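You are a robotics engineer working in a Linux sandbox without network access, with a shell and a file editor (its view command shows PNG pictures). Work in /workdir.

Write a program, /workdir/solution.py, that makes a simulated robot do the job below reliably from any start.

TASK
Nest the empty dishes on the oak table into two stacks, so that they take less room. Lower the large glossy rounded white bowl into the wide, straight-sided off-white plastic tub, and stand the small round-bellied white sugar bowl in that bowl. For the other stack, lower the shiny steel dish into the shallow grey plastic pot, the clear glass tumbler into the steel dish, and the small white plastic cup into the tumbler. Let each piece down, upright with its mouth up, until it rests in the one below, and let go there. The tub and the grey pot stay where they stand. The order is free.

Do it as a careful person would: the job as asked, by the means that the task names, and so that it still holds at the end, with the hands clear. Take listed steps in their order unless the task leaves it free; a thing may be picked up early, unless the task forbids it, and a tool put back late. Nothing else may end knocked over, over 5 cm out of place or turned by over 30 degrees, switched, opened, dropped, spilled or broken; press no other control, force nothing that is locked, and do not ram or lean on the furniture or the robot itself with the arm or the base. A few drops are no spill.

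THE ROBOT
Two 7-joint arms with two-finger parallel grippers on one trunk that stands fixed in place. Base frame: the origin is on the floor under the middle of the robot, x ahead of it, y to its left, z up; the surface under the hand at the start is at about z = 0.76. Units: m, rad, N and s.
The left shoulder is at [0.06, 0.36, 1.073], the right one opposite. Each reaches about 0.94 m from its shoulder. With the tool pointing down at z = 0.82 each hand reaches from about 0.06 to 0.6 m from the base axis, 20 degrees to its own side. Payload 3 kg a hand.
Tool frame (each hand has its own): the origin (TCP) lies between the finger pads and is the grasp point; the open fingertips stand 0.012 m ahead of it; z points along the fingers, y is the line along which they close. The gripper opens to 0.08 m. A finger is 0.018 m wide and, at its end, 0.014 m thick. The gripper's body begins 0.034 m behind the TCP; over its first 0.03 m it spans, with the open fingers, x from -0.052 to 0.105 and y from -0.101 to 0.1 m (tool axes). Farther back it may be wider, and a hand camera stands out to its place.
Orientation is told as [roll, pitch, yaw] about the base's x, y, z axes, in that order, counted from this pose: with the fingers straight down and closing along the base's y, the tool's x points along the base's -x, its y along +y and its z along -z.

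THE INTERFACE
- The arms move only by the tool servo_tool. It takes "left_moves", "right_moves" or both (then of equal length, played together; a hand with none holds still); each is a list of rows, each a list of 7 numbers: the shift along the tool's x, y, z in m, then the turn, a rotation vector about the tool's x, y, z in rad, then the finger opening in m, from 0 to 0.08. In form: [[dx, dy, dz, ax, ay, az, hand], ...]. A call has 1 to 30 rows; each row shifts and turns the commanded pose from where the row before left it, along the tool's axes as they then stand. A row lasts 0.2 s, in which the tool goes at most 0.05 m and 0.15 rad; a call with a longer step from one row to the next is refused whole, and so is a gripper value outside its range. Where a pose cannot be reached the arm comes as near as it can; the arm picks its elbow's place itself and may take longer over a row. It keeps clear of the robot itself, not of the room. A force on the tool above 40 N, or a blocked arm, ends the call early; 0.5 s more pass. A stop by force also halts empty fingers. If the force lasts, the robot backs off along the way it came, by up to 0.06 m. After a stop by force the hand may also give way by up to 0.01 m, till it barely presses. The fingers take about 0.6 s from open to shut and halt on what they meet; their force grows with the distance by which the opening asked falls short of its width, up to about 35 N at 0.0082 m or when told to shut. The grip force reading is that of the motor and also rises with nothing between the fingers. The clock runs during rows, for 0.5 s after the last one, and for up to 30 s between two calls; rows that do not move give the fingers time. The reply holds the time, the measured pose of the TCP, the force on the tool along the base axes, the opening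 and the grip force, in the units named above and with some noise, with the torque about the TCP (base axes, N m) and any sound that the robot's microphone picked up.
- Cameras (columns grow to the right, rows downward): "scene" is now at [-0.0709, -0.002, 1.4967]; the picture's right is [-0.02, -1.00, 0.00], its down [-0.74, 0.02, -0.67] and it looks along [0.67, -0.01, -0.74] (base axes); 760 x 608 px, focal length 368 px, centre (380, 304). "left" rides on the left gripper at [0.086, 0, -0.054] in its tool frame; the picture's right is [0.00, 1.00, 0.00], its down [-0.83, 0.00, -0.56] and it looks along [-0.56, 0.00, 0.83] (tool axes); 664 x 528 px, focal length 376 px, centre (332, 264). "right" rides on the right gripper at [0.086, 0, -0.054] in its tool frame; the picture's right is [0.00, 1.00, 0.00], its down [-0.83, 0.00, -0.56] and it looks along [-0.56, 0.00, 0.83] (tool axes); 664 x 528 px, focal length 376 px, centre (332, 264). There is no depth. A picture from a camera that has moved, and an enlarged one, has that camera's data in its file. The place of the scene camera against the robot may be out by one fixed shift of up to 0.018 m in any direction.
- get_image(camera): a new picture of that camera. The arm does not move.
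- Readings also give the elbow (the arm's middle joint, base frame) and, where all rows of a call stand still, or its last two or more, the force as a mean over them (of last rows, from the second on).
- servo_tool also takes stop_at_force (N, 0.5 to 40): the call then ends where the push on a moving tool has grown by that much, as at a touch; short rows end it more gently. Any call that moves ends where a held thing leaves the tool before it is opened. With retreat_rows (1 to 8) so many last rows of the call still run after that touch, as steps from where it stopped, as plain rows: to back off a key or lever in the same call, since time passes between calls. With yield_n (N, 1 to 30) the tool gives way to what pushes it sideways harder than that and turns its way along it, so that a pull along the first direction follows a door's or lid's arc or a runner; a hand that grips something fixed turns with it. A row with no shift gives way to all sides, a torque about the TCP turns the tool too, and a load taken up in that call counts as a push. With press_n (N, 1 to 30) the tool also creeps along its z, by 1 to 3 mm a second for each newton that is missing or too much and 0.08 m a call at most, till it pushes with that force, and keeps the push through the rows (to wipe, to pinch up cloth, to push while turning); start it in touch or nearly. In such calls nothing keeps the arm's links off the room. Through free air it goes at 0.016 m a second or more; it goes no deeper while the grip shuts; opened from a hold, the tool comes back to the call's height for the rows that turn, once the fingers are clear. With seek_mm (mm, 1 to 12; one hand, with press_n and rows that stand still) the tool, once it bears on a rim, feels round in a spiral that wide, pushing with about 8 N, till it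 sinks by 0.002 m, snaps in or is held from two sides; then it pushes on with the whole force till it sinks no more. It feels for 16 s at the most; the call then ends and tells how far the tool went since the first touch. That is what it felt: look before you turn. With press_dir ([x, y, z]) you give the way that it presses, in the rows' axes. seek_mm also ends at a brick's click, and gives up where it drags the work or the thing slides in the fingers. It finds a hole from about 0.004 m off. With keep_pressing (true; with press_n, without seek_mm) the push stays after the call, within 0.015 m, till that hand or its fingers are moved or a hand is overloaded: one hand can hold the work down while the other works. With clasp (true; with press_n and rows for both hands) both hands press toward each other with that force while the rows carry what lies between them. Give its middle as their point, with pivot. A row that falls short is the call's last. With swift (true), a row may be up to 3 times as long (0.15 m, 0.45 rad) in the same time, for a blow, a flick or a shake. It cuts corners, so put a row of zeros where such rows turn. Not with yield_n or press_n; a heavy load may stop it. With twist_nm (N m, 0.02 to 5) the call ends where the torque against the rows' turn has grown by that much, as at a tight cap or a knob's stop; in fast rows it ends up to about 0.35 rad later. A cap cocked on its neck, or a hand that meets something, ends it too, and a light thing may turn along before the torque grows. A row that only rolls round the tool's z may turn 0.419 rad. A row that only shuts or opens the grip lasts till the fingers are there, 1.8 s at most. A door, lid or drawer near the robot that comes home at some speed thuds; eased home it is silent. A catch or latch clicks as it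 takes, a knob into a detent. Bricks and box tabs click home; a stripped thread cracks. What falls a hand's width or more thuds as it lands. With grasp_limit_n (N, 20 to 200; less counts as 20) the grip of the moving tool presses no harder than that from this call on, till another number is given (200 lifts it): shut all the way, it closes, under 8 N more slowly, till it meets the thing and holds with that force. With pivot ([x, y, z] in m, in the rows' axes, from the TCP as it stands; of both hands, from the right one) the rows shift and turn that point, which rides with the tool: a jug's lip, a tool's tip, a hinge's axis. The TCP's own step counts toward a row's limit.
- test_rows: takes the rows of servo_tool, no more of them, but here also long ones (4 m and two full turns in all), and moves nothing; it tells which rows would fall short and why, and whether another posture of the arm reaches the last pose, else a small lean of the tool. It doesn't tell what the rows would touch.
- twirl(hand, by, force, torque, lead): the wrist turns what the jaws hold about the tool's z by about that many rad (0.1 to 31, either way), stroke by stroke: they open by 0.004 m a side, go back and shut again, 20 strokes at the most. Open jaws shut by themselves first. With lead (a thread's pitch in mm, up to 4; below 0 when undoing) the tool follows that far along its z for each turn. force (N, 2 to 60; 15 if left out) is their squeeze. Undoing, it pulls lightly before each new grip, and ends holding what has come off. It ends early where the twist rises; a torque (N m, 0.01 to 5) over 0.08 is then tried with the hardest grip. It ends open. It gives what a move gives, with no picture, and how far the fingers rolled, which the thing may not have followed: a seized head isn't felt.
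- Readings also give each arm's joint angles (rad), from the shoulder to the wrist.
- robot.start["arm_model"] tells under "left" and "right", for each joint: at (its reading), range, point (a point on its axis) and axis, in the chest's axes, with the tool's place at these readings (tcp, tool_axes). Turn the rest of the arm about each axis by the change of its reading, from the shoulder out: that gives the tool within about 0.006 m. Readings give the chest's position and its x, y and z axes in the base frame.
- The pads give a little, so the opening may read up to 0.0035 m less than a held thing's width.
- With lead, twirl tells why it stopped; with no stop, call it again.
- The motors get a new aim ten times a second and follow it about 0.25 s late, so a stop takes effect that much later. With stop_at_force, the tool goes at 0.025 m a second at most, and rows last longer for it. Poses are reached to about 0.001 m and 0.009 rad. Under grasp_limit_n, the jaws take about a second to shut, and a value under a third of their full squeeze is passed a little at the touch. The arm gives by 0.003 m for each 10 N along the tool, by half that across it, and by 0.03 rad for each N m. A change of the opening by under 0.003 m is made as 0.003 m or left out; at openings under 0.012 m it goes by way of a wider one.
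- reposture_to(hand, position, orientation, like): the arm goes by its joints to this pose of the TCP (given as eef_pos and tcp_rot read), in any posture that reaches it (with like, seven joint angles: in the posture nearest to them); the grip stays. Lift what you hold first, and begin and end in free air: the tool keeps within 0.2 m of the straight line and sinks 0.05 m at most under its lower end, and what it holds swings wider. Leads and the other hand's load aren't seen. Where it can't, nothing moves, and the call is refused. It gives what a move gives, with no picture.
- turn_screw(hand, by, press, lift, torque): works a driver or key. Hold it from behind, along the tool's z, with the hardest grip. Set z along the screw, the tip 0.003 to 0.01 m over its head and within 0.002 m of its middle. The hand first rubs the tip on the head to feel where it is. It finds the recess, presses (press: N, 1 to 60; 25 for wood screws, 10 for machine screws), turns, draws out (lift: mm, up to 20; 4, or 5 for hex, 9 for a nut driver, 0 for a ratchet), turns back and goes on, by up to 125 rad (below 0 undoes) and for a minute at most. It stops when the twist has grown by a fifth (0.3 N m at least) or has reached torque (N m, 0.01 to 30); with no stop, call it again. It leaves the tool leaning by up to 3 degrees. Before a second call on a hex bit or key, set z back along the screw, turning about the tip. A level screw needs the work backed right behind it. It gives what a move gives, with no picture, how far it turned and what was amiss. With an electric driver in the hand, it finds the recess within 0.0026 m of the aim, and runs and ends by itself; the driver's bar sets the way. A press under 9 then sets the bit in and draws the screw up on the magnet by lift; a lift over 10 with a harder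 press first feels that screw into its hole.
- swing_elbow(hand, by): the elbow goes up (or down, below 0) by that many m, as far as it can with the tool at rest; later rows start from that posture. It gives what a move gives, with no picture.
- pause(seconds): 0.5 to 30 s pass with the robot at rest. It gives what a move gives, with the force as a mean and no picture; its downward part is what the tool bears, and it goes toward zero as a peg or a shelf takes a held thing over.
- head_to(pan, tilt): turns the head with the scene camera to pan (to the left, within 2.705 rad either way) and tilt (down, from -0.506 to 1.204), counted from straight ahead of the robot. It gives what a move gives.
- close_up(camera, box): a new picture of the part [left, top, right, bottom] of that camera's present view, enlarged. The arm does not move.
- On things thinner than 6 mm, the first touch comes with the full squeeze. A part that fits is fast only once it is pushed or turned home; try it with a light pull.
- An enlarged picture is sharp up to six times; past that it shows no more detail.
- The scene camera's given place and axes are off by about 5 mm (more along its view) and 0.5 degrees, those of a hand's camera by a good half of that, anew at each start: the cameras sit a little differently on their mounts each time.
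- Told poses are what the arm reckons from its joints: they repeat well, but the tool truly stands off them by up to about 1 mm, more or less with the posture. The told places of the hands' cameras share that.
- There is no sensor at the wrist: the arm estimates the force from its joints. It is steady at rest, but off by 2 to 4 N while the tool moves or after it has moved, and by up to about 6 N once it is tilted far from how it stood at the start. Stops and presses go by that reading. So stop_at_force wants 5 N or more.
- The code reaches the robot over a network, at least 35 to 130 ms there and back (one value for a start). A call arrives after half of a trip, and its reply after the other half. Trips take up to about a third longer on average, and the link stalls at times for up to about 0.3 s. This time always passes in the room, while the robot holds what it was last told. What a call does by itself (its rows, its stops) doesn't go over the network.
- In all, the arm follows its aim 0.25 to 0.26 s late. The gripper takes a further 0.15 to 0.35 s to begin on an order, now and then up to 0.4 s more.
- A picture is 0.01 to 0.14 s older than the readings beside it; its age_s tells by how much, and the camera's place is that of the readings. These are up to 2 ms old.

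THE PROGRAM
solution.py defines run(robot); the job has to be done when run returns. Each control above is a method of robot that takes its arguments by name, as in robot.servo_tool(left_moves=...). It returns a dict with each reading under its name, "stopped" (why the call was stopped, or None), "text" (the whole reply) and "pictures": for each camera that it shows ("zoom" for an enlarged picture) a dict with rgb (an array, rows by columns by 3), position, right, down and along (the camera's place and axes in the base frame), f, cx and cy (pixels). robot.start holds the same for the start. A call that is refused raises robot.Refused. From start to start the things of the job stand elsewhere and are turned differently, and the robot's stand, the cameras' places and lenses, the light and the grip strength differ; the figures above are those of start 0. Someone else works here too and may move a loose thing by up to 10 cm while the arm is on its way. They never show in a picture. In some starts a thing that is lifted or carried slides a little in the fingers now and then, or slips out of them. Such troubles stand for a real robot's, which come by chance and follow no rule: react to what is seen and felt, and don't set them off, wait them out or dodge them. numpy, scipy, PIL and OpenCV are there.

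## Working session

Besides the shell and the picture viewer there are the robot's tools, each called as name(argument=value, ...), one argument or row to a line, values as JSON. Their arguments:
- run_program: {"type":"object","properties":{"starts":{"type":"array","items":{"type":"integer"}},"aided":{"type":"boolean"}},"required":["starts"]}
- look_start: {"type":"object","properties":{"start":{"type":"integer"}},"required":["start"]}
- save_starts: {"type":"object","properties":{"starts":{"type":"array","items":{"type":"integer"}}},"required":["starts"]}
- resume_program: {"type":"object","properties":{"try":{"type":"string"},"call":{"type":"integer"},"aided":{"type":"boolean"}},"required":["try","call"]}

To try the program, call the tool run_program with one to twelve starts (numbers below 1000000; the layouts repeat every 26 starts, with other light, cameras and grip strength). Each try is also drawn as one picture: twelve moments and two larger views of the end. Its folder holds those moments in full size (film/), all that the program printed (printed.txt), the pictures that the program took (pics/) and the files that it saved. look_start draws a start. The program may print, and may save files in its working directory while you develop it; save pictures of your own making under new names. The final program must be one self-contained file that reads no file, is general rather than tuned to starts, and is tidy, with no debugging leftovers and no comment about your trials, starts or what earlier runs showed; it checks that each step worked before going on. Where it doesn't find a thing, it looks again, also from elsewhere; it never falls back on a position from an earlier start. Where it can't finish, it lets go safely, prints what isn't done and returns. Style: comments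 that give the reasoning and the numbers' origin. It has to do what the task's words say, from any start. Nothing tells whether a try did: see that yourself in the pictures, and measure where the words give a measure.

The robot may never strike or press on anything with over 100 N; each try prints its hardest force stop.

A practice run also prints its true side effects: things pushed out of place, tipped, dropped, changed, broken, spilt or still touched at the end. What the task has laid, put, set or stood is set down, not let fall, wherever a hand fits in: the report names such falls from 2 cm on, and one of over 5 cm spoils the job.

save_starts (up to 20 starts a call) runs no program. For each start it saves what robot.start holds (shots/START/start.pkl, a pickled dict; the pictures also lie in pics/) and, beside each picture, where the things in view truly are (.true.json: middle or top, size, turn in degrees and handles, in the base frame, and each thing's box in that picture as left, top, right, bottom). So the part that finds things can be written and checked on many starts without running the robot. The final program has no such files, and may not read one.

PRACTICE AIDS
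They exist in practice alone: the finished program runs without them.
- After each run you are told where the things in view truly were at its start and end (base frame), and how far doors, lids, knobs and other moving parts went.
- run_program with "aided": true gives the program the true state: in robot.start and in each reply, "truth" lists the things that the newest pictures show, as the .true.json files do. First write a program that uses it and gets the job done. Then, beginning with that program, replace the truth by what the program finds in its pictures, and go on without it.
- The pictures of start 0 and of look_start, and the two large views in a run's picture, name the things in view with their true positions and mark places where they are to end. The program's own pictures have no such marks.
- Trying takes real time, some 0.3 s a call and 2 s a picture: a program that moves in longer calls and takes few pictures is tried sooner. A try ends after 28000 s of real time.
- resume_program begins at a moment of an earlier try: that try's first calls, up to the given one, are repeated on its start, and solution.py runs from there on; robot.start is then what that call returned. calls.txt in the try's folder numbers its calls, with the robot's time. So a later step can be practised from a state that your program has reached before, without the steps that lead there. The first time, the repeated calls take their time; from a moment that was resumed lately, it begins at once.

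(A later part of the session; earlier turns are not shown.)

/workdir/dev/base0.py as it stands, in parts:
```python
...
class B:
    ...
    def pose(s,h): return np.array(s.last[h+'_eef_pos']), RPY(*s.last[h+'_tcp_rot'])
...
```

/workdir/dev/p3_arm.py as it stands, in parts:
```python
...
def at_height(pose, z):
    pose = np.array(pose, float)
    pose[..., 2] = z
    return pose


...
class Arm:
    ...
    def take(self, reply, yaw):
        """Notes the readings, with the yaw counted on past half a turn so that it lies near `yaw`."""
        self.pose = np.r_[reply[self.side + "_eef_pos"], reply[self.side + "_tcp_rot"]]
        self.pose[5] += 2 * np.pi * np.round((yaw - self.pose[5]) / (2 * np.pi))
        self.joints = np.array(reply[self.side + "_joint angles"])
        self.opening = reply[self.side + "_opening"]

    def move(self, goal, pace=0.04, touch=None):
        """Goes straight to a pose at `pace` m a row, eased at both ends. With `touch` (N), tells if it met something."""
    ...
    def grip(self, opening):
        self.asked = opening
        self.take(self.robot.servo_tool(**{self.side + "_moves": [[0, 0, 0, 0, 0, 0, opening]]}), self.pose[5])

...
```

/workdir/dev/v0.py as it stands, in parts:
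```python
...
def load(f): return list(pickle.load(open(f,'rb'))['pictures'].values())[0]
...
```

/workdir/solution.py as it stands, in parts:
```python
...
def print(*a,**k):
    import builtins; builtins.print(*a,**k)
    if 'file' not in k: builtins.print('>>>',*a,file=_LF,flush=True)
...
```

```bash
cd /workdir; cat runs/010_start203/log.txt | cut -c1-200
```

```text
[24 36s]   confirm bowl 9 sup 0.13 shown 0.00 d [-12.2   7.5  -7.  -27.2  30.8] err [-255.9 -284.3   11. ] tilt 2.4/0 (old) NO
[24 36s]   confirm steel dish 9 sup 0.24 shown 0.48 d [  1.    6.2  -1.2  31.2 -42.9] err [ -16.7 -159.2    2.5] tilt 3.0/0 (old) NO
[24 36s] survey {'scene': [9, 2, 22, -1, 1, 1], 'left': [1, -1, -4, -2, 9, -5], 'right': [0, -2, -3, 1, 1, -1]} nested [] missing []
[24 36s]     bowl [ 0.7727 -0.1503  0.85  ] err [ 0.7 -0.3 -0. ] tilt 0.0/0 (old)
[24 36s]     tub [ 0.5297 -0.4405  0.835 ] err [ 0.7 -0.5  0. ] tilt 0.0/0 (old)
[24 36s]     grey pot [0.5685 0.006  0.8   ] err [0.5 0.  0. ] tilt 0.0/0 (old)
[24 36s]     steel dish [0.5875 0.1722 0.7955] err [ 0.5  0.2 -0.3] tilt 0.0/0 (old)
[24 36s]     sugar bowl [0.88  0.016 0.825] err [1.  0.  0.5] tilt 0.0/0 (old)
[24 36s]     cup [0.3515 0.175  0.85  ] err [ 0.5  0.  -0. ] tilt 0.0/0 (old)
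[24 36s]     tumbler [0.3773 0.3212 0.852 ] err [ 0.3  0.2 -0. ] tilt 0.0/0 (old)
[25 36s] ROUTE bowl right [ 0.135  0.    -1.2  ] 3.0 lift 0.925 cost 0.29 None 1.1s [-0.002 -0.501 -0.185  2.276 -0.119  1.606 -0.145]
[26 49s]   grip 0.04 -> 0.0401 0.0 F [-0.6, -1.9, 0.2]
[28 54s]   move r [ 0.697 -0.18   0.97   0.135  0.    -1.2  ] off [ 0.4 -0.1  0.2] F [-1.6, -0.3, -0.7] op 0.0401 
[29 54s]   confirm bowl 1 sup 0.57 shown 1.00 d [-0.5 -0.7  0.6  0.   0. ] err [ 0.2 -1.   0.6] tilt 0.0/0 
[30 59s]   move r [ 0.697 -0.18   0.867  0.135  0.    -1.2  ] off [ 0.4  0.7 -0.7] F [-0.7, 0.4, -0.4] op 0.0401 
[31 59s]   confirm bowl 1 sup 0.50 shown 0.46 d [-0.6 -0.3  1.   0.   0. ] err [-0.4 -1.3  1. ] tilt 0.0/0 
[32 61s]   move r [ 0.696 -0.181  0.842  0.135  0.    -1.2  ] off [-0.2 -0.2 -0.2] F [-1.7, -2.1, -0.6] op 0.0401 
[33 61s]   confirm bowl 1 sup 0.51 shown 0.23 d [-0.   0.2  1.   0.   0. ] err [-0.4 -1.1  1. ] tilt 0.0/0 
[34 62s]   grip 0.0 -> 0.004 44.0 F [-0.9, -1.6, -0.2]
[35 66s]   move r [ 0.696 -0.181  1.007  0.135  0.    -1.2  ] off [-0.7 -0.2 -0.1] F [-0.2, -0.6, -4.6] op 0.004 
[37 74s]   move r [ 0.541 -0.361  1.007  0.135  0.     3.   ] off [ 0.5  0.  -0.1] F [-2.4, -1.8, -3.6] op 0.004 
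[38 74s]   confirm bowl 1 sup 0.42 shown 0.14 d [ 2.1  0.4 -1.9 -7.7 -9.8] err [-0.1 -1.4 -2.7] tilt 0.7/1 
[39 74s]   confirm tub 1 sup 0.47 shown 0.48 d [-0.2 -0.1  0.   0.   0. ] err [ 0.5 -0.6 -0.5] tilt 0.0/0 
[40 76s]   move r [ 0.539 -0.361  1.007  0.138 -0.002  3.002] off [ 0.5 -0.2  0.4] F [-1.0, -0.4, -3.5] op 0.004 
[41 82s]   move r [ 0.539 -0.361  0.878  0.138 -0.002  3.002] off [ 0.3  1.4 -0.5] F [-0.6, -1.4, -3.3] op 0.004 
[42 84s]   move r [ 0.539 -0.361  0.842  0.138 -0.002  3.002] off [ 0.5  0.9 26.4] F [-1.2, -1.5, -3.7] op 0.004 TOUCH
[43 85s]   grip 0.04 -> 0.0399 0.0 F [-1.4, -2.1, -0.9]
[44 87s]   move r [ 0.538 -0.36   0.97   0.136 -0.001  3.   ] off [-0.1 -0.6  0.4] F [-1.1, -1.4, -1.4] op 0.0399 
[45 87s]   confirm bowl 1 sup 0.55 shown 1.00 d [  1.7   1.6   8.8 -14.2   9.1] err [-0.3 -0.6 -0.2] tilt 1.0/1 
[49 95s] ROUTE sugar bowl left [ 0.   -0.55 -0.4 ] -0.8 lift 0.785 cost 2.59 [0.74  0.01  0.825 0.    0.   ] 2.3s [-0.126 -0.504 -0.082  2.286 -0.086  1.597 -0.185]
[50 99s]   grip 0.016 -> 0.0156 0.0 F [1.2, 0.9, -1.3]
[52 105s]   move l [ 0.878  0.017  0.97   0.    -0.55  -0.4  ] off [-0.1 -0.3 -0.2] F [-1.6, 1.5, 0.1] op 0.0156 
[53 105s]   confirm sugar bowl 1 sup 0.52 shown 0.67 d [ 0.1 -0.4  0.8  0.   0. ] err [ 1.1 -0.4  1.3] tilt 0.0/0 
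[54 111s]   move l [ 0.878  0.017  0.849  0.    -0.55  -0.4  ] off [0.6 0.2 0.2] F [0.4, 0.6, 0.1] op 0.0156 
[55 111s]   confirm sugar bowl 1 sup 0.32 shown 0.78 d [-1.1 -0.   2.   0.   0. ] err [-0.  -0.4  2.5] tilt 0.0/0 
[56 113s]   move l [ 0.877  0.017  0.824  0.    -0.55  -0.4  ] off [ 0.7 -0.2  0.6] F [-0.4, 1.2, 1.8] op 0.0156 
[57 113s]   confirm sugar bowl 1 sup 0.30 shown 0.35 d [-0.6  0.   2.6  0.   0. ] err [-0.6 -0.3  3.1] tilt 0.0/0 
[58 118s]   grip 0.048 -> 0.0391 0.1 F [0.7, 1.3, 2.9]
[59 120s]   move l [ 0.877  0.017  0.849  0.    -0.55  -0.4  ] off [-0.2 -0.3 -2. ] F [-0.4, -0.8, -4.4] op 0.0391 
[60 122s]   move l [ 0.738  0.012  0.849  0.    -0.55  -0.8  ] off [ 0.2 -0.1  1.8] F [0.8, -0.1, -1.5] op 0.0393 
[61 122s]   confirm sugar bowl 1 sup 0.39 shown 0.27 d [-1.4  0.1  1.7  1.9  6.8] err [-0.3  0.1  2.9] tilt 0.4/1 
[63 124s]   move l [ 0.74   0.012  0.851 -0.005 -0.548 -0.794] off [-0.2 -0.5 -0.2] F [-0.1, 1.3, -2.7] op 0.0393 
[64 125s]   move l [ 0.74   0.012  0.828 -0.005 -0.548 -0.794] off [ 0.8  0.3 -0.1] F [0.2, -0.5, -2.0] op 0.0395 
[65 127s]   move l [ 0.74   0.012  0.812 -0.005 -0.548 -0.794] off [ 0.2  0.  12.7] F [-1.0, 1.1, 0.3] op 0.0395 TOUCH
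[66 128s]   grip 0.016 -> 0.0156 0.1 F [-0.5, -0.1, -1.7]
[67 131s]   move l [ 0.74   0.012  0.97  -0.005 -0.548 -0.793] off [ 0.1 -0.2  0.7] F [0.2, 1.2, -2.2] op 0.0156 
[68 131s]   confirm sugar bowl 1 sup 0.55 shown 0.65 d [-0.8 -0.4  2.2 19.7 -7. ] err [-0.5  0.2  2.7] tilt 1.2/0 
[71 137s] ROUTE sugar bowl right [ 0.   0.  -0.4] -0.8 lift 0.905 cost 0.25 None 1.0s [-0.719 -0.543  0.393  2.272  0.105  1.609 -0.405]
[72 139s]   grip 0.016 -> 0.016 0.0 F [-2.1, -1.6, -0.1]
[74 145s]   move r [ 0.739  0.01   0.97   0.     0.    -0.4  ] off [ 0.4 -0.5  0.1] F [-1.1, -3.2, -1.6] op 0.016 
[75 145s]   confirm sugar bowl 1 sup 0.48 shown 1.00 d [ 0.5 -0.9  1.2  0.   0. ] err [-0.3 -1.3  1.7] tilt 0.0/0 
[76 150s]   move r [ 0.74   0.009  0.847  0.     0.    -0.4  ] off [1.1 0.1 0.8] F [-0.4, 0.0, -0.3] op 0.016 
[77 150s]   confirm sugar bowl 1 sup 0.43 shown 0.69 d [-0.3 -0.5  0.6  0.   0. ] err [-0.6 -1.8  1.1] tilt 0.0/0 
[78 152s]   move r [ 0.739  0.008  0.822  0.     0.    -0.4  ] off [-0.5  0.6 -0.3] F [-0.9, -0.9, 0.2] op 0.016 
[79 152s]   confirm sugar bowl 1 sup 0.39 shown 0.62 d [ 0.3 -0.2  0.3  0.   0. ] err [-0.3 -2.   0.8] tilt 0.0/0 
[80 158s]   grip 0.048 -> 0.0401 0.0 F [-0.7, -1.1, -0.1]
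[81 161s]   move r [ 0.739  0.008  0.967  0.     0.    -0.4  ] off [-0.8  0.2 -0.1] F [-0.8, -0.6, -2.4] op 0.0401 
[82 166s]   move r [ 0.531 -0.439  0.967  0.     0.    -0.8  ] off [ 0.8 -0.5  0.1] F [-0.5, -0.7, -1.8] op 0.0401 
[83 166s]   confirm sugar bowl 1 sup 0.46 shown 0.37 d [  0.3  -0.9   0.8   0.7 -13.8] err [-0.3 -1.4  0.4] tilt 0.8/0 
[84 166s]   confirm bowl 1 sup 0.57 shown 0.65 d [-0.  -1.3  0.   0.   0. ] err [ 0.1 -1.3 -0.2] tilt 0.0/1 
[85 167s]   move r [ 0.531 -0.439  0.967  0.004  0.002 -0.797] off [ 0.5 -0.8  0.2] F [-1.0, -0.9, -1.5] op 0.0401 
[86 172s]   move r [ 0.531 -0.439  0.858  0.004  0.002 -0.797] off [ 0.2  0.3 -0.4] F [-0.7, -0.4, -2.6] op 0.0401 
[87 175s]   move r [ 0.531 -0.439  0.842  0.004  0.002 -0.797] off [0.4 0.5 9.3] F [-0.4, -0.7, -0.6] op 0.0401 TOUCH
[88 176s]   grip 0.016 -> 0.0161 0.0 F [-0.3, -0.6, 0.0]
[89 178s]   move r [ 0.531 -0.439  0.97  -0.002  0.    -0.798] off [-0.3 -0.1  0.3] F [-0.6, -1.3, -0.5] op 0.0161 
[90 178s]   confirm sugar bowl 1 sup 0.54 shown 1.00 d [  0.2   0.9  -1.5  -9.6 -11.9] err [ 0.7 -0.8 -0.2] tilt 0.9/0 
[93 183s] ROUTE steel dish left [0. 0. 0.] 0.0 lift 0.825 cost 0.00 None 1.5s [-0.463 -0.506  0.19   2.276  0.017  1.595 -0.311]
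[94 186s]   grip 0.044 -> 0.0435 0.2 F [0.8, 0.8, -1.0]
[96 190s]   move l [0.588 0.172 0.97  0.    0.    0.   ] off [-0.   1.  -0.2] F [-1.3, -1.3, 0.8] op 0.0435 
[97 190s]   confirm steel dish 1 sup 0.56 shown 1.00 d [ 0.2 -0.1  0.7  0.   0. ] err [0.7 0.1 0.4] tilt 0.0/0 
[98 197s]   move l [0.588 0.172 0.818 0.    0.    0.   ] off [ 0.5 -0.9  1.3] F [0.2, -0.9, 2.3] op 0.0435 
[99 197s]   confirm steel dish 1 sup 0.51 shown 0.72 d [-0.1 -0.6  1.1  0.   0. ] err [ 0.6 -0.5  0.8] tilt 0.0/0 
[100 199s]   move l [0.588 0.171 0.792 0.    0.    0.   ] off [0.7 0.5 0. ] F [-0.6, 0.8, 2.4] op 0.0435 
[101 199s]   confirm steel dish 1 sup 0.51 shown 0.61 d [ 0.1 -0.1  1.1  0.   0. ] err [ 0.8 -0.6  0.8] tilt 0.0/0 
[102 205s]   grip 0.078 -> 0.0697 0.1 F [-0.1, 0.9, 0.8]
[103 207s]   move l [0.588 0.171 0.858 0.    0.    0.   ] off [ 0.2  0.4 -0.6] F [-1.0, -0.5, -1.6] op 0.0697 
[104 209s]   move l [0.568 0.006 0.858 0.    0.    0.   ] off [-0.4  0.4 -0.2] F [-0.2, 0.6, -1.7] op 0.0699 
[105 209s]   confirm steel dish 1 sup 0.46 shown 0.51 d [-0.7 -2.2  2.2 15.9  0.7] err [ 1.4 -0.6  0.7] tilt 0.9/1 
[106 209s]   confirm grey pot 1 sup 0.48 shown 0.47 d [ 0.5 -0.4  0.   0.   0. ] err [ 1.  -0.4  0. ] tilt 0.0/0 
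[107 211s]   move l [ 0.57   0.008  0.857  0.     0.003 -0.002] off [ 0.6 -0.4  0.4] F [-1.6, 1.1, 0.7] op 0.0699 
[108 214s]   move l [ 0.57   0.008  0.8    0.     0.003 -0.002] off [-0.5  0.1 -0.6] F [-0.7, 1.4, 0.7] op 0.0699 
[109 216s]   move l [ 0.57   0.008  0.784  0.     0.003 -0.002] off [ 0.6 -0.4 11.2] F [-0.1, 0.8, 1.9] op 0.0699 TOUCH
[110 217s]   grip 0.044 -> 0.0441 0.0 F [0.3, -0.2, 1.2]
[111 220s]   move l [0.569 0.008 0.97  0.002 0.007 0.001] off [ 0.6 -0.4  0.2] F [-1.2, 0.6, -1.9] op 0.0441 
[112 220s]   confirm steel dish 1 sup 0.48 shown 1.00 d [  1.6   2.4  -0.5  13.7 -13.7] err [ 0.9 -0.7 -0.7] tilt 1.1/0 
[115 225s] ROUTE tumbler right [ 0.    0.55 -1.2 ] -1.2 lift 0.825 cost 1.62 None 1.4s [-0.719 -0.546  0.393  2.272  0.105  1.611 -0.412]
[116 228s]   grip 0.02 -> 0.0201 0.1 F [-0.3, -1.1, -0.5]
[118 234s]   move r [ 0.378  0.319  0.97   0.     0.55  -1.2  ] off [1.9 0.6 1. ] F [-1.4, -1.2, 1.0] op 0.0201 
[119 234s]   confirm tumbler 1 sup 0.49 shown 0.79 d [ 0.4 -1.5 -2.   0.   0. ] err [ 0.7 -1.2 -2. ] tilt 0.0/0 
[120 239s]   move r [ 0.379  0.318  0.876  0.     0.55  -1.2  ] off [ 0.7  0.6 -0.7] F [-0.4, -1.5, 0.6] op 0.0201 
[121 239s]   confirm tumbler 1 sup 0.48 shown 0.62 d [-0.4 -0.7 -0.7  0.   0. ] err [ 0.3 -1.9 -0.7] tilt 0.0/0 
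[122 241s]   move r [ 0.378  0.317  0.851  0.     0.55  -1.2  ] off [-0.3 -0.7  0.6] F [0.0, -0.6, 0.4] op 0.0201 
[123 241s]   confirm tumbler 1 sup 0.49 shown 0.54 d [-0.1  0.  -0.8  0.   0. ] err [ 0.2 -1.9 -0.8] tilt 0.0/0 
[124 247s]   grip 0.053 -> 0.045 0.0 F [1.5, -1.8, 2.0]
[125 249s]   move r [ 0.378  0.317  0.916  0.     0.55  -1.2  ] off [-0.4  0.7 -1.7] F [0.0, -0.6, -3.0] op 0.0452 
[126 252s]   move r [ 0.571  0.006  0.916  0.     0.55  -1.2  ] off [ 1.2 -0.3 -0.3] F [-1.4, -0.3, -3.3] op 0.0452 
[127 252s]   confirm tumbler 1 sup 0.47 shown 0.38 d [-1.2  0.8 -4.3  1.6 -0. ] err [-0.3 -1.4 -2.6] tilt 0.1/0 
[128 252s]   confirm steel dish 1 sup 0.48 shown 0.40 d [-1.2  3.2  0.   0.   0. ] err [-0.6  2.2 -0.3] tilt 0.0/0 
[129 254s]   move r [ 0.571  0.008  0.916  0.002  0.551 -1.199] off [-0.5  0.5 -0.5] F [-1.6, -2.7, -3.3] op 0.0452 
[130 257s]   move r [ 0.571  0.008  0.867  0.002  0.551 -1.199] off [-0.2 -0.5 -0.3] F [-1.5, -1.2, -2.3] op 0.0452 
[131 259s]   move r [ 0.571  0.008  0.851  0.002  0.551 -1.199] off [-0.5 -0.3  9.1] F [-0.9, -1.4, 0.2] op 0.0452 TOUCH
[132 260s]   grip 0.02 -> 0.0203 0.1 F [-1.0, -0.5, -0.9]
[133 262s]   move r [ 0.571  0.008  0.97  -0.002  0.551 -1.203] off [ 0.3  0.2 -0.3] F [-0.8, -0.4, -1.6] op 0.0203 
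[134 262s]   confirm tumbler 1 sup 0.43 shown 0.79 d [ 0.1 -0.7 -1.5 -1.8 -5.2] err [ 0.8 -2.5 -3.5] tilt 0.3/0 
[137 268s] ROUTE cup right [0.  0.  0.2] 0.2 lift 0.885 cost 0.01 None 1.3s [-1.077 -0.654  0.654  2.255  0.243  1.655 -0.574]
[138 270s]   grip 0.013 -> 0.0133 0.2 F [-0.6, -1.0, 0.0]
[140 276s]   move r [0.352 0.175 0.97  0.    0.    0.2  ] off [-0.4  0.4  0.9] F [-1.5, -2.1, 0.0] op 0.0133 
[141 276s]   confirm cup 1 sup 0.44 shown 1.00 d [ 0.4 -1.   0.7  0.   0. ] err [ 0.9 -0.9  0.7] tilt 0.0/0 
[142 281s]   move r [0.352 0.174 0.872 0.    0.    0.2  ] off [ 0.9  0.1 -0.6] F [-0.7, -1.6, 0.1] op 0.0133 
[143 281s]   confirm cup 1 sup 0.45 shown 0.64 d [-0.1 -0.2  0.9  0.   0. ] err [ 0.9 -1.2  0.9] tilt 0.0/0 
[144 283s]   move r [0.352 0.174 0.847 0.    0.    0.2  ] off [ 0.4 -0.1  0.4] F [-0.6, -1.5, 0.2] op 0.0133 
[145 283s]   confirm cup 1 sup 0.46 shown 0.54 d [-0.2 -0.   1.1  0.   0. ] err [ 0.7 -1.2  1.1] tilt 0.0/0 
[146 289s]   grip 0.038 -> 0.0315 0.1 F [-0.6, -1.5, 0.0]
[147 292s]   move r [0.352 0.174 0.972 0.    0.    0.2  ] off [ 0.1  0.6 -0.7] F [-0.2, -0.4, -1.9] op 0.0315 
[148 295s]   move r [0.57  0.011 0.972 0.    0.    0.2  ] off [ 0.2 -0.8 -0.1] F [-0.9, -0.6, -1.0] op 0.0317 
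[149 295s]   confirm cup 1 sup 0.45 shown 0.27 d [-0.5 -0.8  1.5 14.8  4.4] err [ 0.  -1.3  1.4] tilt 0.9/1 
[150 295s]   confirm tumbler 1 sup 0.51 shown 0.64 d [-0.1  1.1  0.   0.   0. ] err [ 0.4 -1.3 -2. ] tilt 0.0/0 
[151 296s]   move r [ 0.57   0.012  0.972 -0.     0.005  0.201] off [-0.1 -0.2  0. ] F [-0.4, -1.5, -0.5] op 0.0317 
[152 301s]   move r [ 0.57   0.012  0.87  -0.     0.005  0.201] off [0.4 0.7 0.1] F [-0.5, -1.5, 0.3] op 0.0317 
[153 303s]   move r [ 0.57   0.012  0.854 -0.     0.005  0.201] off [ 0.7 -0.2 13.8] F [-0.4, -0.6, 0.1] op 0.0317 TOUCH
[154 304s]   grip 0.013 -> 0.0127 0.0 F [-1.2, -0.4, -1.0]
[155 307s]   move r [ 0.57   0.012  0.97  -0.002  0.003  0.201] off [-0.2  0.8  0. ] F [-0.5, -0.6, -2.1] op 0.0127 
[156 307s]   confirm cup 1 sup 0.43 shown 1.00 d [ -0.9  -1.5   2.   11.9 -16.2] err [ 1.3 -0.3  0. ] tilt 1.2/0 
[178 342s]   confirm sugar bowl 9 sup 0.41 shown 0.00 d [ 1.2  0.6 -1.6  0.5 -9.6] err [ 1.8  0.2 -0.2] tilt 0.6/0 (old) 
[178 342s]   confirm cup 9 sup 0.45 shown 0.00 d [ -0.    0.4   3.4   5.3 -11.7] err [ 1.  -0.2  1.4] tilt 0.7/0 (old) 
[178 342s] survey {'scene': [9, 2, 22, -1, 1, 1], 'left': [1, -1, -4, -2, 9, -5], 'right': [0, -2, -3, 1, 1, -1]} nested ['bowl', 'cup', 'steel dish', 'sugar bowl', 'tumbler'] missing []
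[178 342s]     bowl [ 0.5311 -0.4403  0.8768] err [ 0.1 -1.3  1.8] tilt 0.0/0 (old)
[178 342s]     tub [ 0.5295 -0.4406  0.835 ] err [-1.5 -1.6 -0.5] tilt 0.0/0 (old)
[178 342s]     grey pot [0.569  0.0056 0.8   ] err [-1.  -3.4  0. ] tilt 0.0/0 (old)
[178 342s]     steel dish [0.5694 0.0112 0.7995] err [-0.6  2.2 -0.3] tilt 0.0/0 (old)
[178 342s]     sugar bowl [ 0.5325 -0.4389  0.8558] err [1.5 0.1 1.3] tilt 0.0/0 (old)
[178 342s]     cup [0.5685 0.0106 0.868 ] err [ 0.5 -0.4 -2. ] tilt 0.0/0 (old)
[178 342s]     tumbler [0.5694 0.0117 0.858 ] err [ 0.4 -1.3 -2. ] tilt 0.0/0 (old)
```

View /workdir/runs/010_start203/film.png

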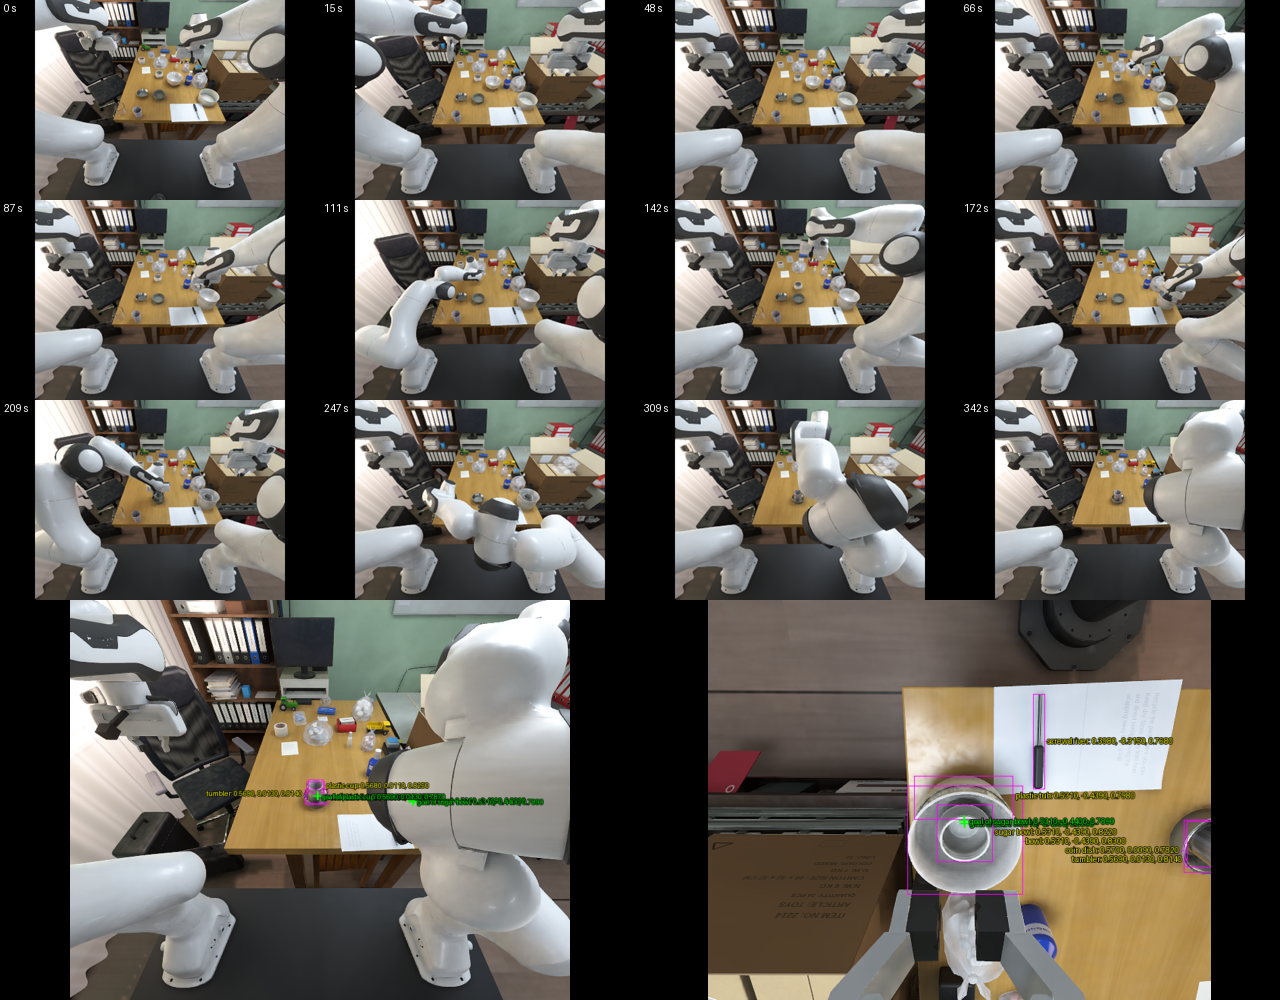

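```bash
cd /workdir; sed -n 100,114p runs/010_start203/calls.txt | cut -c1-200; cat dev/p1_head.py dev/p2_vision.py dev/p3_arm.py > dev/lib.txt; cat dev/lib.txt > solution.py; cat >> solution.py <<'E'
def tr(robot,tag,a):
    r=robot.get_image(camera='scene'); r2=robot.get_image(camera='left')
    o={}
    for x in (r.get('truth') or [])+(r2.get('truth') or []):
        if x['name'] in('plastic pot','coin dish'): o[x['name']]=(x['centre'],x.get('turn',x.get('yaw')),x['tilt'])
    print(tag,np.round(a.pose,4),o)
    return r2
def run(robot):
    import json
    class A(Arm):
        def __init__(s,robot,side): s.robot,s.side=robot,side; s.asked=.078; s.take(robot.start,0)
    a=A(robot,'left')
    r=tr(robot,'start',a); print([x for x in r['truth'] if x['name']=='plastic pot'])
    g=a.pose.copy()
    for z in (.83,.815,.808,.804,.80,.797,.784):
        t=a.move(at_height(g,z),.005 if z>.79 else .002,6); tr(robot,'z%.3f %s'%(z,t),a)
        if t: break
    a.grip(.044); tr(robot,'open',a)
    a.move(at_height(g,.9),.02); tr(robot,'up',a)
E
```

```text
100 199.0 s servo_tool
101 199.1 s get_image
102 204.8 s servo_tool
103 206.9 s servo_tool
104 209.1 s servo_tool
105 209.2 s get_image
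106 209.4 s get_image
107 210.7 s servo_tool
108 213.7 s servo_tool
109 215.6 s servo_tool
110 217.2 s servo_tool
111 220.0 s servo_tool
112 220.2 s get_image
113 222.2 s servo_tool
114 225.0 s servo_tool
```

resume_program(
  try="010_start203",
  call=107,
  aided=true,
)

```text
start 203: the program crashed; ended at 211 s after 2 calls; force stops 0; side effects: coin dish is still touched; picture: runs/011_start203/film.png
truly, at the start (base frame, m): bowl middle [0.772, -0.15, 0.805], turned -96.0 degrees; white tub top [0.529, -0.44, 0.763], turned -90.0 degrees; sugar bowl middle [0.879, 0.016, 0.792], turned 177.0 degrees; desk bowl top [0.772, -0.15, 0.764], turned -96.0 degrees; coin dish middle [0.587, 0.172, 0.778], turned 97.0 degrees; shelf lid top [0.568, 0.006, 0.764], turned -102.0 degrees; tumbler middle [0.377, 0.321, 0.806], turned -108.0 degrees; coin dish top [0.587, 0.172, 0.762], turned 97.0 degrees; plastic cup middle [0.351, 0.175, 0.805], turned -89.0 degrees; cleaner bottle middle [0.761, -0.301, 0.84], turned -80.0 degrees; silver tinsel bag middle [0.744, -0.414, 0.817]; big carton left flap middle [0.85, -0.526, 1.035], turned to 140.8 degrees (shut 0.0, open 260.0); plastic pot middle [0.568, 0.006, 0.78], turned -102.0 degrees; screwdriver middle [0.398, -0.315, 0.768], turned -86.0 degrees; plastic tub middle [0.529, -0.44, 0.798], turned -90.0 degrees; small speaker middle [0.67, -0.508, 0.815], turned -90.0 degrees
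truly, at the end (base frame, m): bowl middle [0.531, -0.439, 0.83], turned 145.0 degrees; sugar bowl middle [0.531, -0.439, 0.822], turned 145.0 degrees; desk bowl top [0.531, -0.44, 0.789], turned 145.0 degrees; coin dish middle [0.569, 0.006, 0.844], turned 97.0 degrees; shelf lid top [0.568, 0.006, 0.764], turned -102.0 degrees; tumbler middle [0.377, 0.321, 0.806], turned -108.0 degrees; coin dish top [0.568, 0.006, 0.829], turned 97.0 degrees; plastic cup middle [0.351, 0.175, 0.805], turned -89.0 degrees; plastic pot middle [0.568, 0.006, 0.78], turned -102.0 degrees; paper sheet middle [0.393, -0.241, 0.76], its own corners [[0.31, -0.393, 0.76], [0.49, -0.385, 0.76], [0.477, -0.089, 0.764], [0.297, -0.096, 0.76]], 100% lying open; screwdriver middle [0.398, -0.315, 0.768], turned -86.0 degrees; cleaner bottle middle [0.761, -0.301, 0.84], turned -80.0 degrees; plastic tub middle [0.531, -0.439, 0.798], turned -89.0 degrees; small speaker middle [0.67, -0.508, 0.815], turned -90.0 degrees
truly, parts that move: big carton left flap turns from 0 (shut) to 260 (open) degrees: 140.8 at the start, 140.8 to 140.8 on the way, 140.8 at the end
Traceback (most recent call last):
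  File "solution.py", line 446, in run
    r=tr(robot,'start',a); print([x for x in r['truth'] if x['name']=='plastic pot'])
  File "solution.py", line 438, in tr
    if x['name'] in('plastic pot','coin dish'): o[x['name']]=(x['centre'],x.get('turn',x.get('yaw')),x['tilt'])
                                                              ~^^^^^^^^^^
KeyError: 'centre'
```

```bash
cd /workdir; tail -22 solution.py; ls runs | tail -3; python - <<'E'
import json,glob
f=sorted(glob.glob('shots/21/pics/*scene*.true.json')+glob.glob('shots/21/*.true.json'))
print(f)
d=json.load(open(f[0])); d=d if isinstance(d,list) else d.get('things',d)
for x in d:
    if x['name'] in('plastic pot','coin dish','shelf lid'): print(x)
E
```

```text
        return margin, np.stack(skeleton, 1)


def tr(robot,tag,a):
    r=robot.get_image(camera='scene'); r2=robot.get_image(camera='left')
    o={}
    for x in (r.get('truth') or [])+(r2.get('truth') or []):
        if x['name'] in('plastic pot','coin dish'): o[x['name']]=(x['centre'],x.get('turn',x.get('yaw')),x['tilt'])
    print(tag,np.round(a.pose,4),o)
    return r2
def run(robot):
    import json
    class A(Arm):
        def __init__(s,robot,side): s.robot,s.side=robot,side; s.asked=.078; s.take(robot.start,0)
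    a=A(robot,'left')
    r=tr(robot,'start',a); print([x for x in r['truth'] if x['name']=='plastic pot'])
    g=a.pose.copy()
    for z in (.83,.815,.808,.804,.80,.797,.784):
        t=a.move(at_height(g,z),.005 if z>.79 else .002,6); tr(robot,'z%.3f %s'%(z,t),a)
        if t: break
    a.grip(.044); tr(robot,'open',a)
    a.move(at_height(g,.9),.02); tr(robot,'up',a)
009_start203
010_start203
011_start203
['shots/21/pics/000_scene.true.json']
{'name': 'coin dish', 'centre': [0.587, 0.172, 0.778], 'size': [0.11, 0.107, 0.036], 'yaw': 97.0, 'tilt': 0, 'foot_top_z': [0.76, 0.796], 'box': [293, 252, 334, 287]}
{'name': 'shelf lid', 'top': [0.568, 0.006, 0.764], 'size': [0.079, 0.079], 'yaw': -102.0}
{'name': 'coin dish', 'top': [0.587, 0.172, 0.762], 'size': [0.06, 0.06], 'yaw': 97.0}
{'name': 'plastic pot', 'centre': [0.568, 0.006, 0.78], 'size': [0.12, 0.117, 0.04], 'yaw': -102.0, 'tilt': 0, 'foot_top_z': [0.76, 0.8], 'box': [353, 255, 399, 297]}
```

```bash
cd /workdir; sed -i "s/if x\['name'\] in('plastic pot','coin dish'): o/if x['name'] in('plastic pot','coin dish') and 'centre' in x: o/; s/; print(\[x for x in r\['truth'\] if x\['name'\]=='plastic pot'\])//" solution.py; cp solution.py dev/probe1.py; tail -18 solution.py | head -8
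```

```text
    r=robot.get_image(camera='scene'); r2=robot.get_image(camera='left')
    o={}
    for x in (r.get('truth') or [])+(r2.get('truth') or []):
        if x['name'] in('plastic pot','coin dish') and 'centre' in x: o[x['name']]=(x['centre'],x.get('turn',x.get('yaw')),x['tilt'])
    print(tag,np.round(a.pose,4),o)
    return r2
def run(robot):
    import json
```

resume_program(
  try="010_start203",
  call=107,
  aided=true,
)

```text
start 203: the program ran to its end; ended at 228 s after 29 calls; force stops 0; side effects: none; picture: runs/012_start203/film.png
truly, at the start (base frame, m): bowl middle [0.772, -0.15, 0.805], turned -96.0 degrees; white tub top [0.529, -0.44, 0.763], turned -90.0 degrees; sugar bowl middle [0.879, 0.016, 0.792], turned 177.0 degrees; desk bowl top [0.772, -0.15, 0.764], turned -96.0 degrees; coin dish middle [0.587, 0.172, 0.778], turned 97.0 degrees; shelf lid top [0.568, 0.006, 0.764], turned -102.0 degrees; tumbler middle [0.377, 0.321, 0.806], turned -108.0 degrees; coin dish top [0.587, 0.172, 0.762], turned 97.0 degrees; plastic cup middle [0.351, 0.175, 0.805], turned -89.0 degrees; cleaner bottle middle [0.761, -0.301, 0.84], turned -80.0 degrees; silver tinsel bag middle [0.744, -0.414, 0.817]; big carton left flap middle [0.85, -0.526, 1.035], turned to 140.8 degrees (shut 0.0, open 260.0); plastic pot middle [0.568, 0.006, 0.78], turned -102.0 degrees; screwdriver middle [0.398, -0.315, 0.768], turned -86.0 degrees; plastic tub middle [0.529, -0.44, 0.798], turned -90.0 degrees; small speaker middle [0.67, -0.508, 0.815], turned -90.0 degrees
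truly, at the end (base frame, m): bowl middle [0.531, -0.439, 0.83], turned 145.0 degrees; sugar bowl middle [0.531, -0.439, 0.822], turned 145.0 degrees; desk bowl top [0.531, -0.44, 0.789], turned 145.0 degrees; coin dish middle [0.571, 0.007, 0.782], turned 105.0 degrees; shelf lid top [0.572, 0.008, 0.764], turned -94.0 degrees; tumbler middle [0.377, 0.321, 0.806], turned -108.0 degrees; coin dish top [0.571, 0.007, 0.766], turned 105.0 degrees; plastic cup middle [0.351, 0.175, 0.805], turned -89.0 degrees; plastic pot middle [0.572, 0.008, 0.78], turned -94.0 degrees; paper sheet middle [0.393, -0.241, 0.76], its own corners [[0.31, -0.393, 0.76], [0.49, -0.385, 0.76], [0.477, -0.089, 0.764], [0.297, -0.096, 0.76]], 100% lying open; cleaner bottle middle [0.761, -0.301, 0.84], turned -80.0 degrees; screwdriver middle [0.398, -0.315, 0.768], turned -86.0 degrees; plastic tub middle [0.531, -0.439, 0.798], turned -89.0 degrees; small speaker middle [0.67, -0.508, 0.815], turned -90.0 degrees
truly, parts that move: big carton left flap turns from 0 (shut) to 260 (open) degrees: 140.8 at the start, 140.8 to 140.8 on the way, 140.8 at the end
start [ 0.5705  0.0074  0.8577 -0.002   0.002  -0.002 ] {'coin dish': ([0.569, 0.006, 0.844], 97.0, 1), 'plastic pot': ([0.568, 0.006, 0.78], -102.0, 0)}
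z0.830 False [ 0.5701  0.0074  0.8302 -0.002   0.002  -0.002 ] {'coin dish': ([0.568, 0.006, 0.817], 97.0, 1), 'plastic pot': ([0.568, 0.006, 0.78], -102.0, 0)}
z0.815 False [ 0.5702  0.0077  0.8149 -0.002   0.002  -0.002 ] {'coin dish': ([0.569, 0.006, 0.801], 97.0, 1), 'plastic pot': ([0.568, 0.006, 0.78], -102.0, 0)}
z0.808 False [ 0.5702  0.0075  0.8077 -0.002   0.002  -0.002 ] {'coin dish': ([0.569, 0.006, 0.794], 97.0, 1), 'plastic pot': ([0.568, 0.006, 0.78], -102.0, 0)}
z0.804 False [ 0.5711  0.0076  0.8045 -0.002   0.002  -0.002 ] {'coin dish': ([0.57, 0.007, 0.791], 97.0, 1), 'plastic pot': ([0.568, 0.006, 0.78], -102.0, 0)}
z0.800 False [ 0.5712  0.0076  0.7999 -0.002   0.002  -0.002 ] {'coin dish': ([0.569, 0.007, 0.786], 97.0, 0), 'plastic pot': ([0.568, 0.006, 0.78], -102.0, 0)}
z0.797 False [ 0.57    0.0067  0.7965  0.      0.002  -0.004 ] {'coin dish': ([0.568, 0.006, 0.783], 97.0, 0), 'plastic pot': ([0.568, 0.006, 0.78], -102.0, 0)}
z0.784 True [ 0.5706  0.007   0.7957 -0.005  -0.003  -0.001 ] {'coin dish': ([0.569, 0.006, 0.782], 97.0, 0), 'plastic pot': ([0.569, 0.006, 0.78], -102.0, 0)}
open [ 0.5699  0.0069  0.7952  0.002  -0.002   0.005 ] {'coin dish': ([0.571, 0.007, 0.782], 105.0, 0), 'plastic pot': ([0.572, 0.008, 0.78], -94.0, 0)}
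up [ 0.5713  0.008   0.901   0.      0.005  -0.003 ] {'coin dish': ([0.571, 0.007, 0.782], 105.0, 0), 'plastic pot': ([0.572, 0.008, 0.78], -94.0, 0)}
```

```bash
cd /workdir; cat dev/lib.txt > solution.py; cat >> solution.py <<'E'
def tr(robot,tag,a):
    r2=robot.get_image(camera='left')
    o={}
    for x in (r2.get('truth') or []):
        if x['name'] in('plastic pot','coin dish') and 'centre' in x: o[x['name']]=(x['centre'],x.get('turn',x.get('yaw')),x['tilt'])
    print(tag,np.round(a.pose,4),a.opening,o)
    return r2
def run(robot):
    class A(Arm):
        def __init__(s,robot,side): s.robot,s.side=robot,side; s.asked=.078; s.take(robot.start,0)
    a=A(robot,'left')
    r=tr(robot,'start',a)
    for o in (.074,.070,.066,.060,.044):
        r=robot.servo_tool(left_moves=[[0,0,0,0,0,0,o]]); a.take(r,0); a.asked=o; print(r['t'],r['left_force'],r['left_moment'],r['stopped'],r['text'][:60]); tr(robot,'open %.3f'%o,a)
    r=robot.servo_tool(left_moves=[[0,0,0,0,0,0,.078]]); a.take(r,0); a.asked=.078; print(r['text'][:900]); tr(robot,'spread',a)
    r=robot.servo_tool(left_moves=[[0,0,0,0,0,0,.044]]); a.take(r,0); a.asked=.044; print(r['text'][:200]); tr(robot,'loose',a)
E
```

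```text
(no output)
```

resume_program(
  try="010_start203",
  call=109,
  aided=true,
)

```text
start 203: the program ran to its end; ended at 235 s after 15 calls; force stops 0; side effects: none; picture: runs/013_start203/film.png
truly, at the start (base frame, m): bowl middle [0.772, -0.15, 0.805], turned -96.0 degrees; white tub top [0.529, -0.44, 0.763], turned -90.0 degrees; sugar bowl middle [0.879, 0.016, 0.792], turned 177.0 degrees; desk bowl top [0.772, -0.15, 0.764], turned -96.0 degrees; coin dish middle [0.587, 0.172, 0.778], turned 97.0 degrees; shelf lid top [0.568, 0.006, 0.764], turned -102.0 degrees; tumbler middle [0.377, 0.321, 0.806], turned -108.0 degrees; coin dish top [0.587, 0.172, 0.762], turned 97.0 degrees; plastic cup middle [0.351, 0.175, 0.805], turned -89.0 degrees; cleaner bottle middle [0.761, -0.301, 0.84], turned -80.0 degrees; silver tinsel bag middle [0.744, -0.414, 0.817]; big carton left flap middle [0.85, -0.526, 1.035], turned to 140.8 degrees (shut 0.0, open 260.0); plastic pot middle [0.568, 0.006, 0.78], turned -102.0 degrees; screwdriver middle [0.398, -0.315, 0.768], turned -86.0 degrees; plastic tub middle [0.529, -0.44, 0.798], turned -90.0 degrees; small speaker middle [0.67, -0.508, 0.815], turned -90.0 degrees
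truly, at the end (base frame, m): bowl middle [0.531, -0.439, 0.83], turned 145.0 degrees; sugar bowl middle [0.531, -0.439, 0.822], turned 145.0 degrees; desk bowl top [0.531, -0.44, 0.789], turned 145.0 degrees; coin dish middle [0.572, 0.007, 0.782], turned 107.0 degrees; shelf lid top [0.571, 0.008, 0.764], turned -97.0 degrees; tumbler middle [0.377, 0.321, 0.806], turned -108.0 degrees; coin dish top [0.572, 0.007, 0.766], turned 107.0 degrees; plastic cup middle [0.351, 0.175, 0.805], turned -89.0 degrees; plastic pot middle [0.571, 0.008, 0.78], turned -97.0 degrees; paper sheet middle [0.393, -0.241, 0.76], its own corners [[0.31, -0.393, 0.76], [0.49, -0.385, 0.76], [0.477, -0.089, 0.764], [0.297, -0.096, 0.76]], 100% lying open; screwdriver middle [0.398, -0.315, 0.768], turned -86.0 degrees; cleaner bottle middle [0.761, -0.301, 0.84], turned -80.0 degrees; plastic tub middle [0.531, -0.439, 0.798], turned -89.0 degrees
truly, parts that move: big carton left flap turns from 0 (shut) to 260 (open) degrees: 140.8 at the start, 140.8 to 140.8 on the way, 140.8 at the end
102.0, 0)}
222.8 [-1.8, 0.7, 3.4] [-0.11, -0.39, 0.03] None t: 222.8
left_eef_pos: [0.5692, 0.0081, 0.7965]
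left_tcp_rot
open 0.070 [ 0.5692  0.0081  0.7965 -0.002   0.     -0.002 ] 0.0661 {'coin dish': ([0.568, 0.008, 0.782], 97.0, 0), 'plastic pot': ([0.568, 0.007, 0.78], -102.0, 0)}
223.7 [-1.7, 0.6, 3.1] [-0.11, -0.4, 0.04] None t: 223.7
left_eef_pos: [0.5692, 0.0081, 0.7965]
left_tcp_rot
open 0.066 [ 0.5692  0.0081  0.7965 -0.003   0.     -0.004 ] 0.0661 {'coin dish': ([0.568, 0.008, 0.782], 97.0, 0), 'plastic pot': ([0.568, 0.007, 0.78], -102.0, 0)}
225.7 [0.3, 0.9, 0.6] [0.01, -0.14, -0.04] None t: 225.7
left_eef_pos: [0.5693, 0.0082, 0.7947]
left_tcp_rot
open 0.060 [ 0.5693  0.0082  0.7947  0.007   0.     -0.002 ] 0.06 {'coin dish': ([0.572, 0.008, 0.782], 107.0, 0), 'plastic pot': ([0.571, 0.009, 0.78], -97.0, 0)}
227.1 [0.0, 0.4, 0.9] [0.07, -0.21, -0.04] None t: 227.1
left_eef_pos: [0.569, 0.0083, 0.7956]
left_tcp_rot:
open 0.044 [ 0.569   0.0083  0.7956  0.007   0.     -0.002 ] 0.0441 {'coin dish': ([0.572, 0.008, 0.782], 107.0, 0), 'plastic pot': ([0.571, 0.009, 0.78], -97.0, 0)}
t: 232.8
left_eef_pos: [0.569, 0.0084, 0.7952]
left_tcp_rot: [0.007, 0.0, -0.002]
left_force: [0.5, 0.1, -0.3]
left_mean force: [0.29, 0.17, -0.17]
left_moment: [0.11, -0.15, -0.03]
left_opening: 0.0678
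left_grasp_force: 0.0
left_joint angles: [0.173, 0.696, 0.44, 1.913, -0.482, 0.642, 0.915]
left_elbow: [0.3099, 0.281, 1.2679]
right_eef_pos: [0.3998, -0.4499, 1.1701]
right_tcp_rot: [0.002, 0.248, 0.0]
right_force: [-1.0, -1.3, -1.8]
right_mean force: [-0.94, -1.33, -1.75]
right_moment: [0.17, -0.07, -0.03]
right_opening: 0.0161
right_grasp_force: 0.0
right_joint angles: [-0.719, -0.545, 0.393, 2.271, 0.105, 1.611, -0.408]
right_elbow: [0.0068, -0.2711, 1.3831]
left joints allow a turn about the tool's z of: [4.887, -2.094]
chest position: [-0.0001, 0.0, 1.0731]
chest axes: [[1.0, 0.0, 0.0], [0.0, 1.0, 0.0], [0.0, 0.0, 1.0]]
head pan, tilt: [0.0, 0.848]
spread [ 0.569   0.0084  0.7952  0.007   0.     -0.002 ] 0.0678 {'coin dish': ([0.572, 0.007, 0.783], 107.0, 0), 'plastic pot': ([0.571, 0.009, 0.78], -97.0, 0)}
t: 234.7
left_eef_pos: [0.5694, 0.008, 0.7946]
left_tcp_rot: [0.003, 0.0, -0.002]
left_force: [0.2, -0.5, 0.6]
left_mean force: [0.31, -0.4, 0.71]
left_moment: [0.12, -0.25, -0.09]
left_opening: 0.043
loose [ 0.5694  0.008   0.7946  0.003   0.     -0.002 ] 0.0439 {'coin dish': ([0.572, 0.007, 0.782], 107.0, 0), 'plastic pot': ([0.571, 0.008, 0.78], -97.0, 0)}
```

```bash
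cd /workdir; head -8 runs/013_start203/printed.txt | cut -c1-250; cat runs/013_start203/calls.txt | tail -16
```

```text
start [ 0.5704  0.0076  0.7955 -0.007  -0.003  -0.002 ] 0.0699 {'coin dish': ([0.569, 0.006, 0.782], 97.0, 0), 'plastic pot': ([0.569, 0.005, 0.78], -102.0, 0)}
221.3 [-1.8, 0.4, 3.5] [-0.11, -0.42, 0.05] None t: 221.3
left_eef_pos: [0.5692, 0.0083, 0.7964]
left_tcp_rot
open 0.074 [ 0.5692  0.0083  0.7964  0.      0.003  -0.002 ] 0.0674 {'coin dish': ([0.568, 0.008, 0.782], 97.0, 1), 'plastic pot': ([0.568, 0.007, 0.78], -102.0, 0)}
222.8 [-1.8, 0.7, 3.4] [-0.11, -0.39, 0.03] None t: 222.8
left_eef_pos: [0.5692, 0.0081, 0.7965]
left_tcp_rot
109 215.6 s servo_tool
110 215.7 s get_image
111 221.3 s servo_tool
112 221.4 s get_image
113 222.8 s servo_tool
114 222.9 s get_image
115 223.7 s servo_tool
116 223.8 s get_image
117 225.7 s servo_tool
118 225.8 s get_image
119 227.1 s servo_tool
120 227.2 s get_image
121 232.8 s servo_tool
122 232.9 s get_image
123 234.7 s servo_tool
124 234.8 s get_image
```

```bash
cd /workdir; cat dev/lib.txt > solution.py; cat >> solution.py <<'E'
def tr(robot):
    o={}
    for x in (robot.get_image(camera='left').get('truth') or []):
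        if x['name'] in('plastic pot','coin dish') and 'centre' in x: o[x['name']]=np.r_[np.array(x['centre'])*1e3,x['yaw']]
    return o['coin dish'],o['plastic pot']
def run(robot):
    class A(Arm):
        def __init__(s,robot,side): s.robot,s.side=robot,side; s.asked=.078; s.take(robot.start,0)
    a=A(robot,'left'); L=open('log.txt','w')
    g=a.pose.copy(); g[3:]=0
    for k in range(16):
        v='ABCD'[k%4]
        if k:
            d,p=tr(robot); g=np.r_[d[:2]/1e3,.7965,0,0,.11*k]
            a.move(g,.005); a.grip(.078); op=a.opening
            a.move(at_height(g,.815),.01); d,p2=tr(robot)
            g[:2]+=(p2[:2]-d[:2])/1e3+np.random.default_rng(k).normal(0,.0007,2)
            a.move(at_height(g,.803),.005,6); t=a.move(at_height(g,.784),.002,6)
        else: op=0;p=0
        d0,p0=tr(robot); z0=a.pose[2]
        if v=='A': a.grip(.044)
        if v=='B': a.move(at_height(a.pose,a.pose[2]+.0015),.002); a.grip(.044)
        if v=='C':
            a.take(robot.servo_tool(left_moves=[[0,0,0,0,0,0,.044],[0,0,-.002,0,0,0,.044],[0,0,-.003,0,0,0,.044]]),a.pose[5]); a.asked=.044
        if v=='D':
            a.take(robot.servo_tool(left_moves=[[0,0,-.0005,0,0,0,.078]]*4+[[0,0,0,0,0,0,o] for o in np.arange(.072,.055,-.003)]),a.pose[5]); a.grip(.044)
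        d1,p1=tr(robot)
        print(v,op,'dz %.1f'%((a.pose[2]-z0)*1e3),'regrip pot',np.round(p0-p) if k else '','release dish',np.round(d1-d0),'pot',np.round(p1-p0),file=L,flush=True)
E
```

```text
(no output)
```

resume_program(
  try="010_start203",
  call=109,
  aided=true,
)

```text
start 203: the program ran to its end; ended at 448 s after 161 calls; force stops 0; side effects: shelf lid was pushed out of place; picture: runs/014_start203/film.png
truly, at the start (base frame, m): bowl middle [0.772, -0.15, 0.805], turned -96.0 degrees; white tub top [0.529, -0.44, 0.763], turned -90.0 degrees; sugar bowl middle [0.879, 0.016, 0.792], turned 177.0 degrees; desk bowl top [0.772, -0.15, 0.764], turned -96.0 degrees; coin dish middle [0.587, 0.172, 0.778], turned 97.0 degrees; shelf lid top [0.568, 0.006, 0.764], turned -102.0 degrees; tumbler middle [0.377, 0.321, 0.806], turned -108.0 degrees; coin dish top [0.587, 0.172, 0.762], turned 97.0 degrees; plastic cup middle [0.351, 0.175, 0.805], turned -89.0 degrees; cleaner bottle middle [0.761, -0.301, 0.84], turned -80.0 degrees; silver tinsel bag middle [0.744, -0.414, 0.817]; big carton left flap middle [0.85, -0.526, 1.035], turned to 140.8 degrees (shut 0.0, open 260.0); plastic pot middle [0.568, 0.006, 0.78], turned -102.0 degrees; screwdriver middle [0.398, -0.315, 0.768], turned -86.0 degrees; plastic tub middle [0.529, -0.44, 0.798], turned -90.0 degrees; small speaker middle [0.67, -0.508, 0.815], turned -90.0 degrees
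truly, at the end (base frame, m): bowl middle [0.531, -0.439, 0.83], turned 145.0 degrees; sugar bowl middle [0.531, -0.439, 0.822], turned 145.0 degrees; desk bowl top [0.531, -0.44, 0.789], turned 145.0 degrees; coin dish middle [0.579, -0.003, 0.782], turned 122.0 degrees; shelf lid top [0.579, -0.002, 0.764], turned -60.0 degrees; tumbler middle [0.377, 0.321, 0.806], turned -108.0 degrees; coin dish top [0.579, -0.003, 0.766], turned 122.0 degrees; plastic cup middle [0.351, 0.175, 0.805], turned -89.0 degrees; plastic pot middle [0.579, -0.002, 0.78], turned -60.0 degrees; paper sheet middle [0.393, -0.241, 0.76], its own corners [[0.31, -0.393, 0.76], [0.49, -0.385, 0.76], [0.477, -0.089, 0.764], [0.297, -0.096, 0.76]], 100% lying open; screwdriver middle [0.398, -0.315, 0.768], turned -86.0 degrees; cleaner bottle middle [0.761, -0.301, 0.84], turned -80.0 degrees; plastic tub middle [0.531, -0.439, 0.798], turned -89.0 degrees; silver tinsel bag middle [0.744, -0.414, 0.817]
truly, parts that move: big carton left flap turns from 0 (shut) to 260 (open) degrees: 140.8 at the start, 140.8 to 140.8 on the way, 140.8 at the end
```

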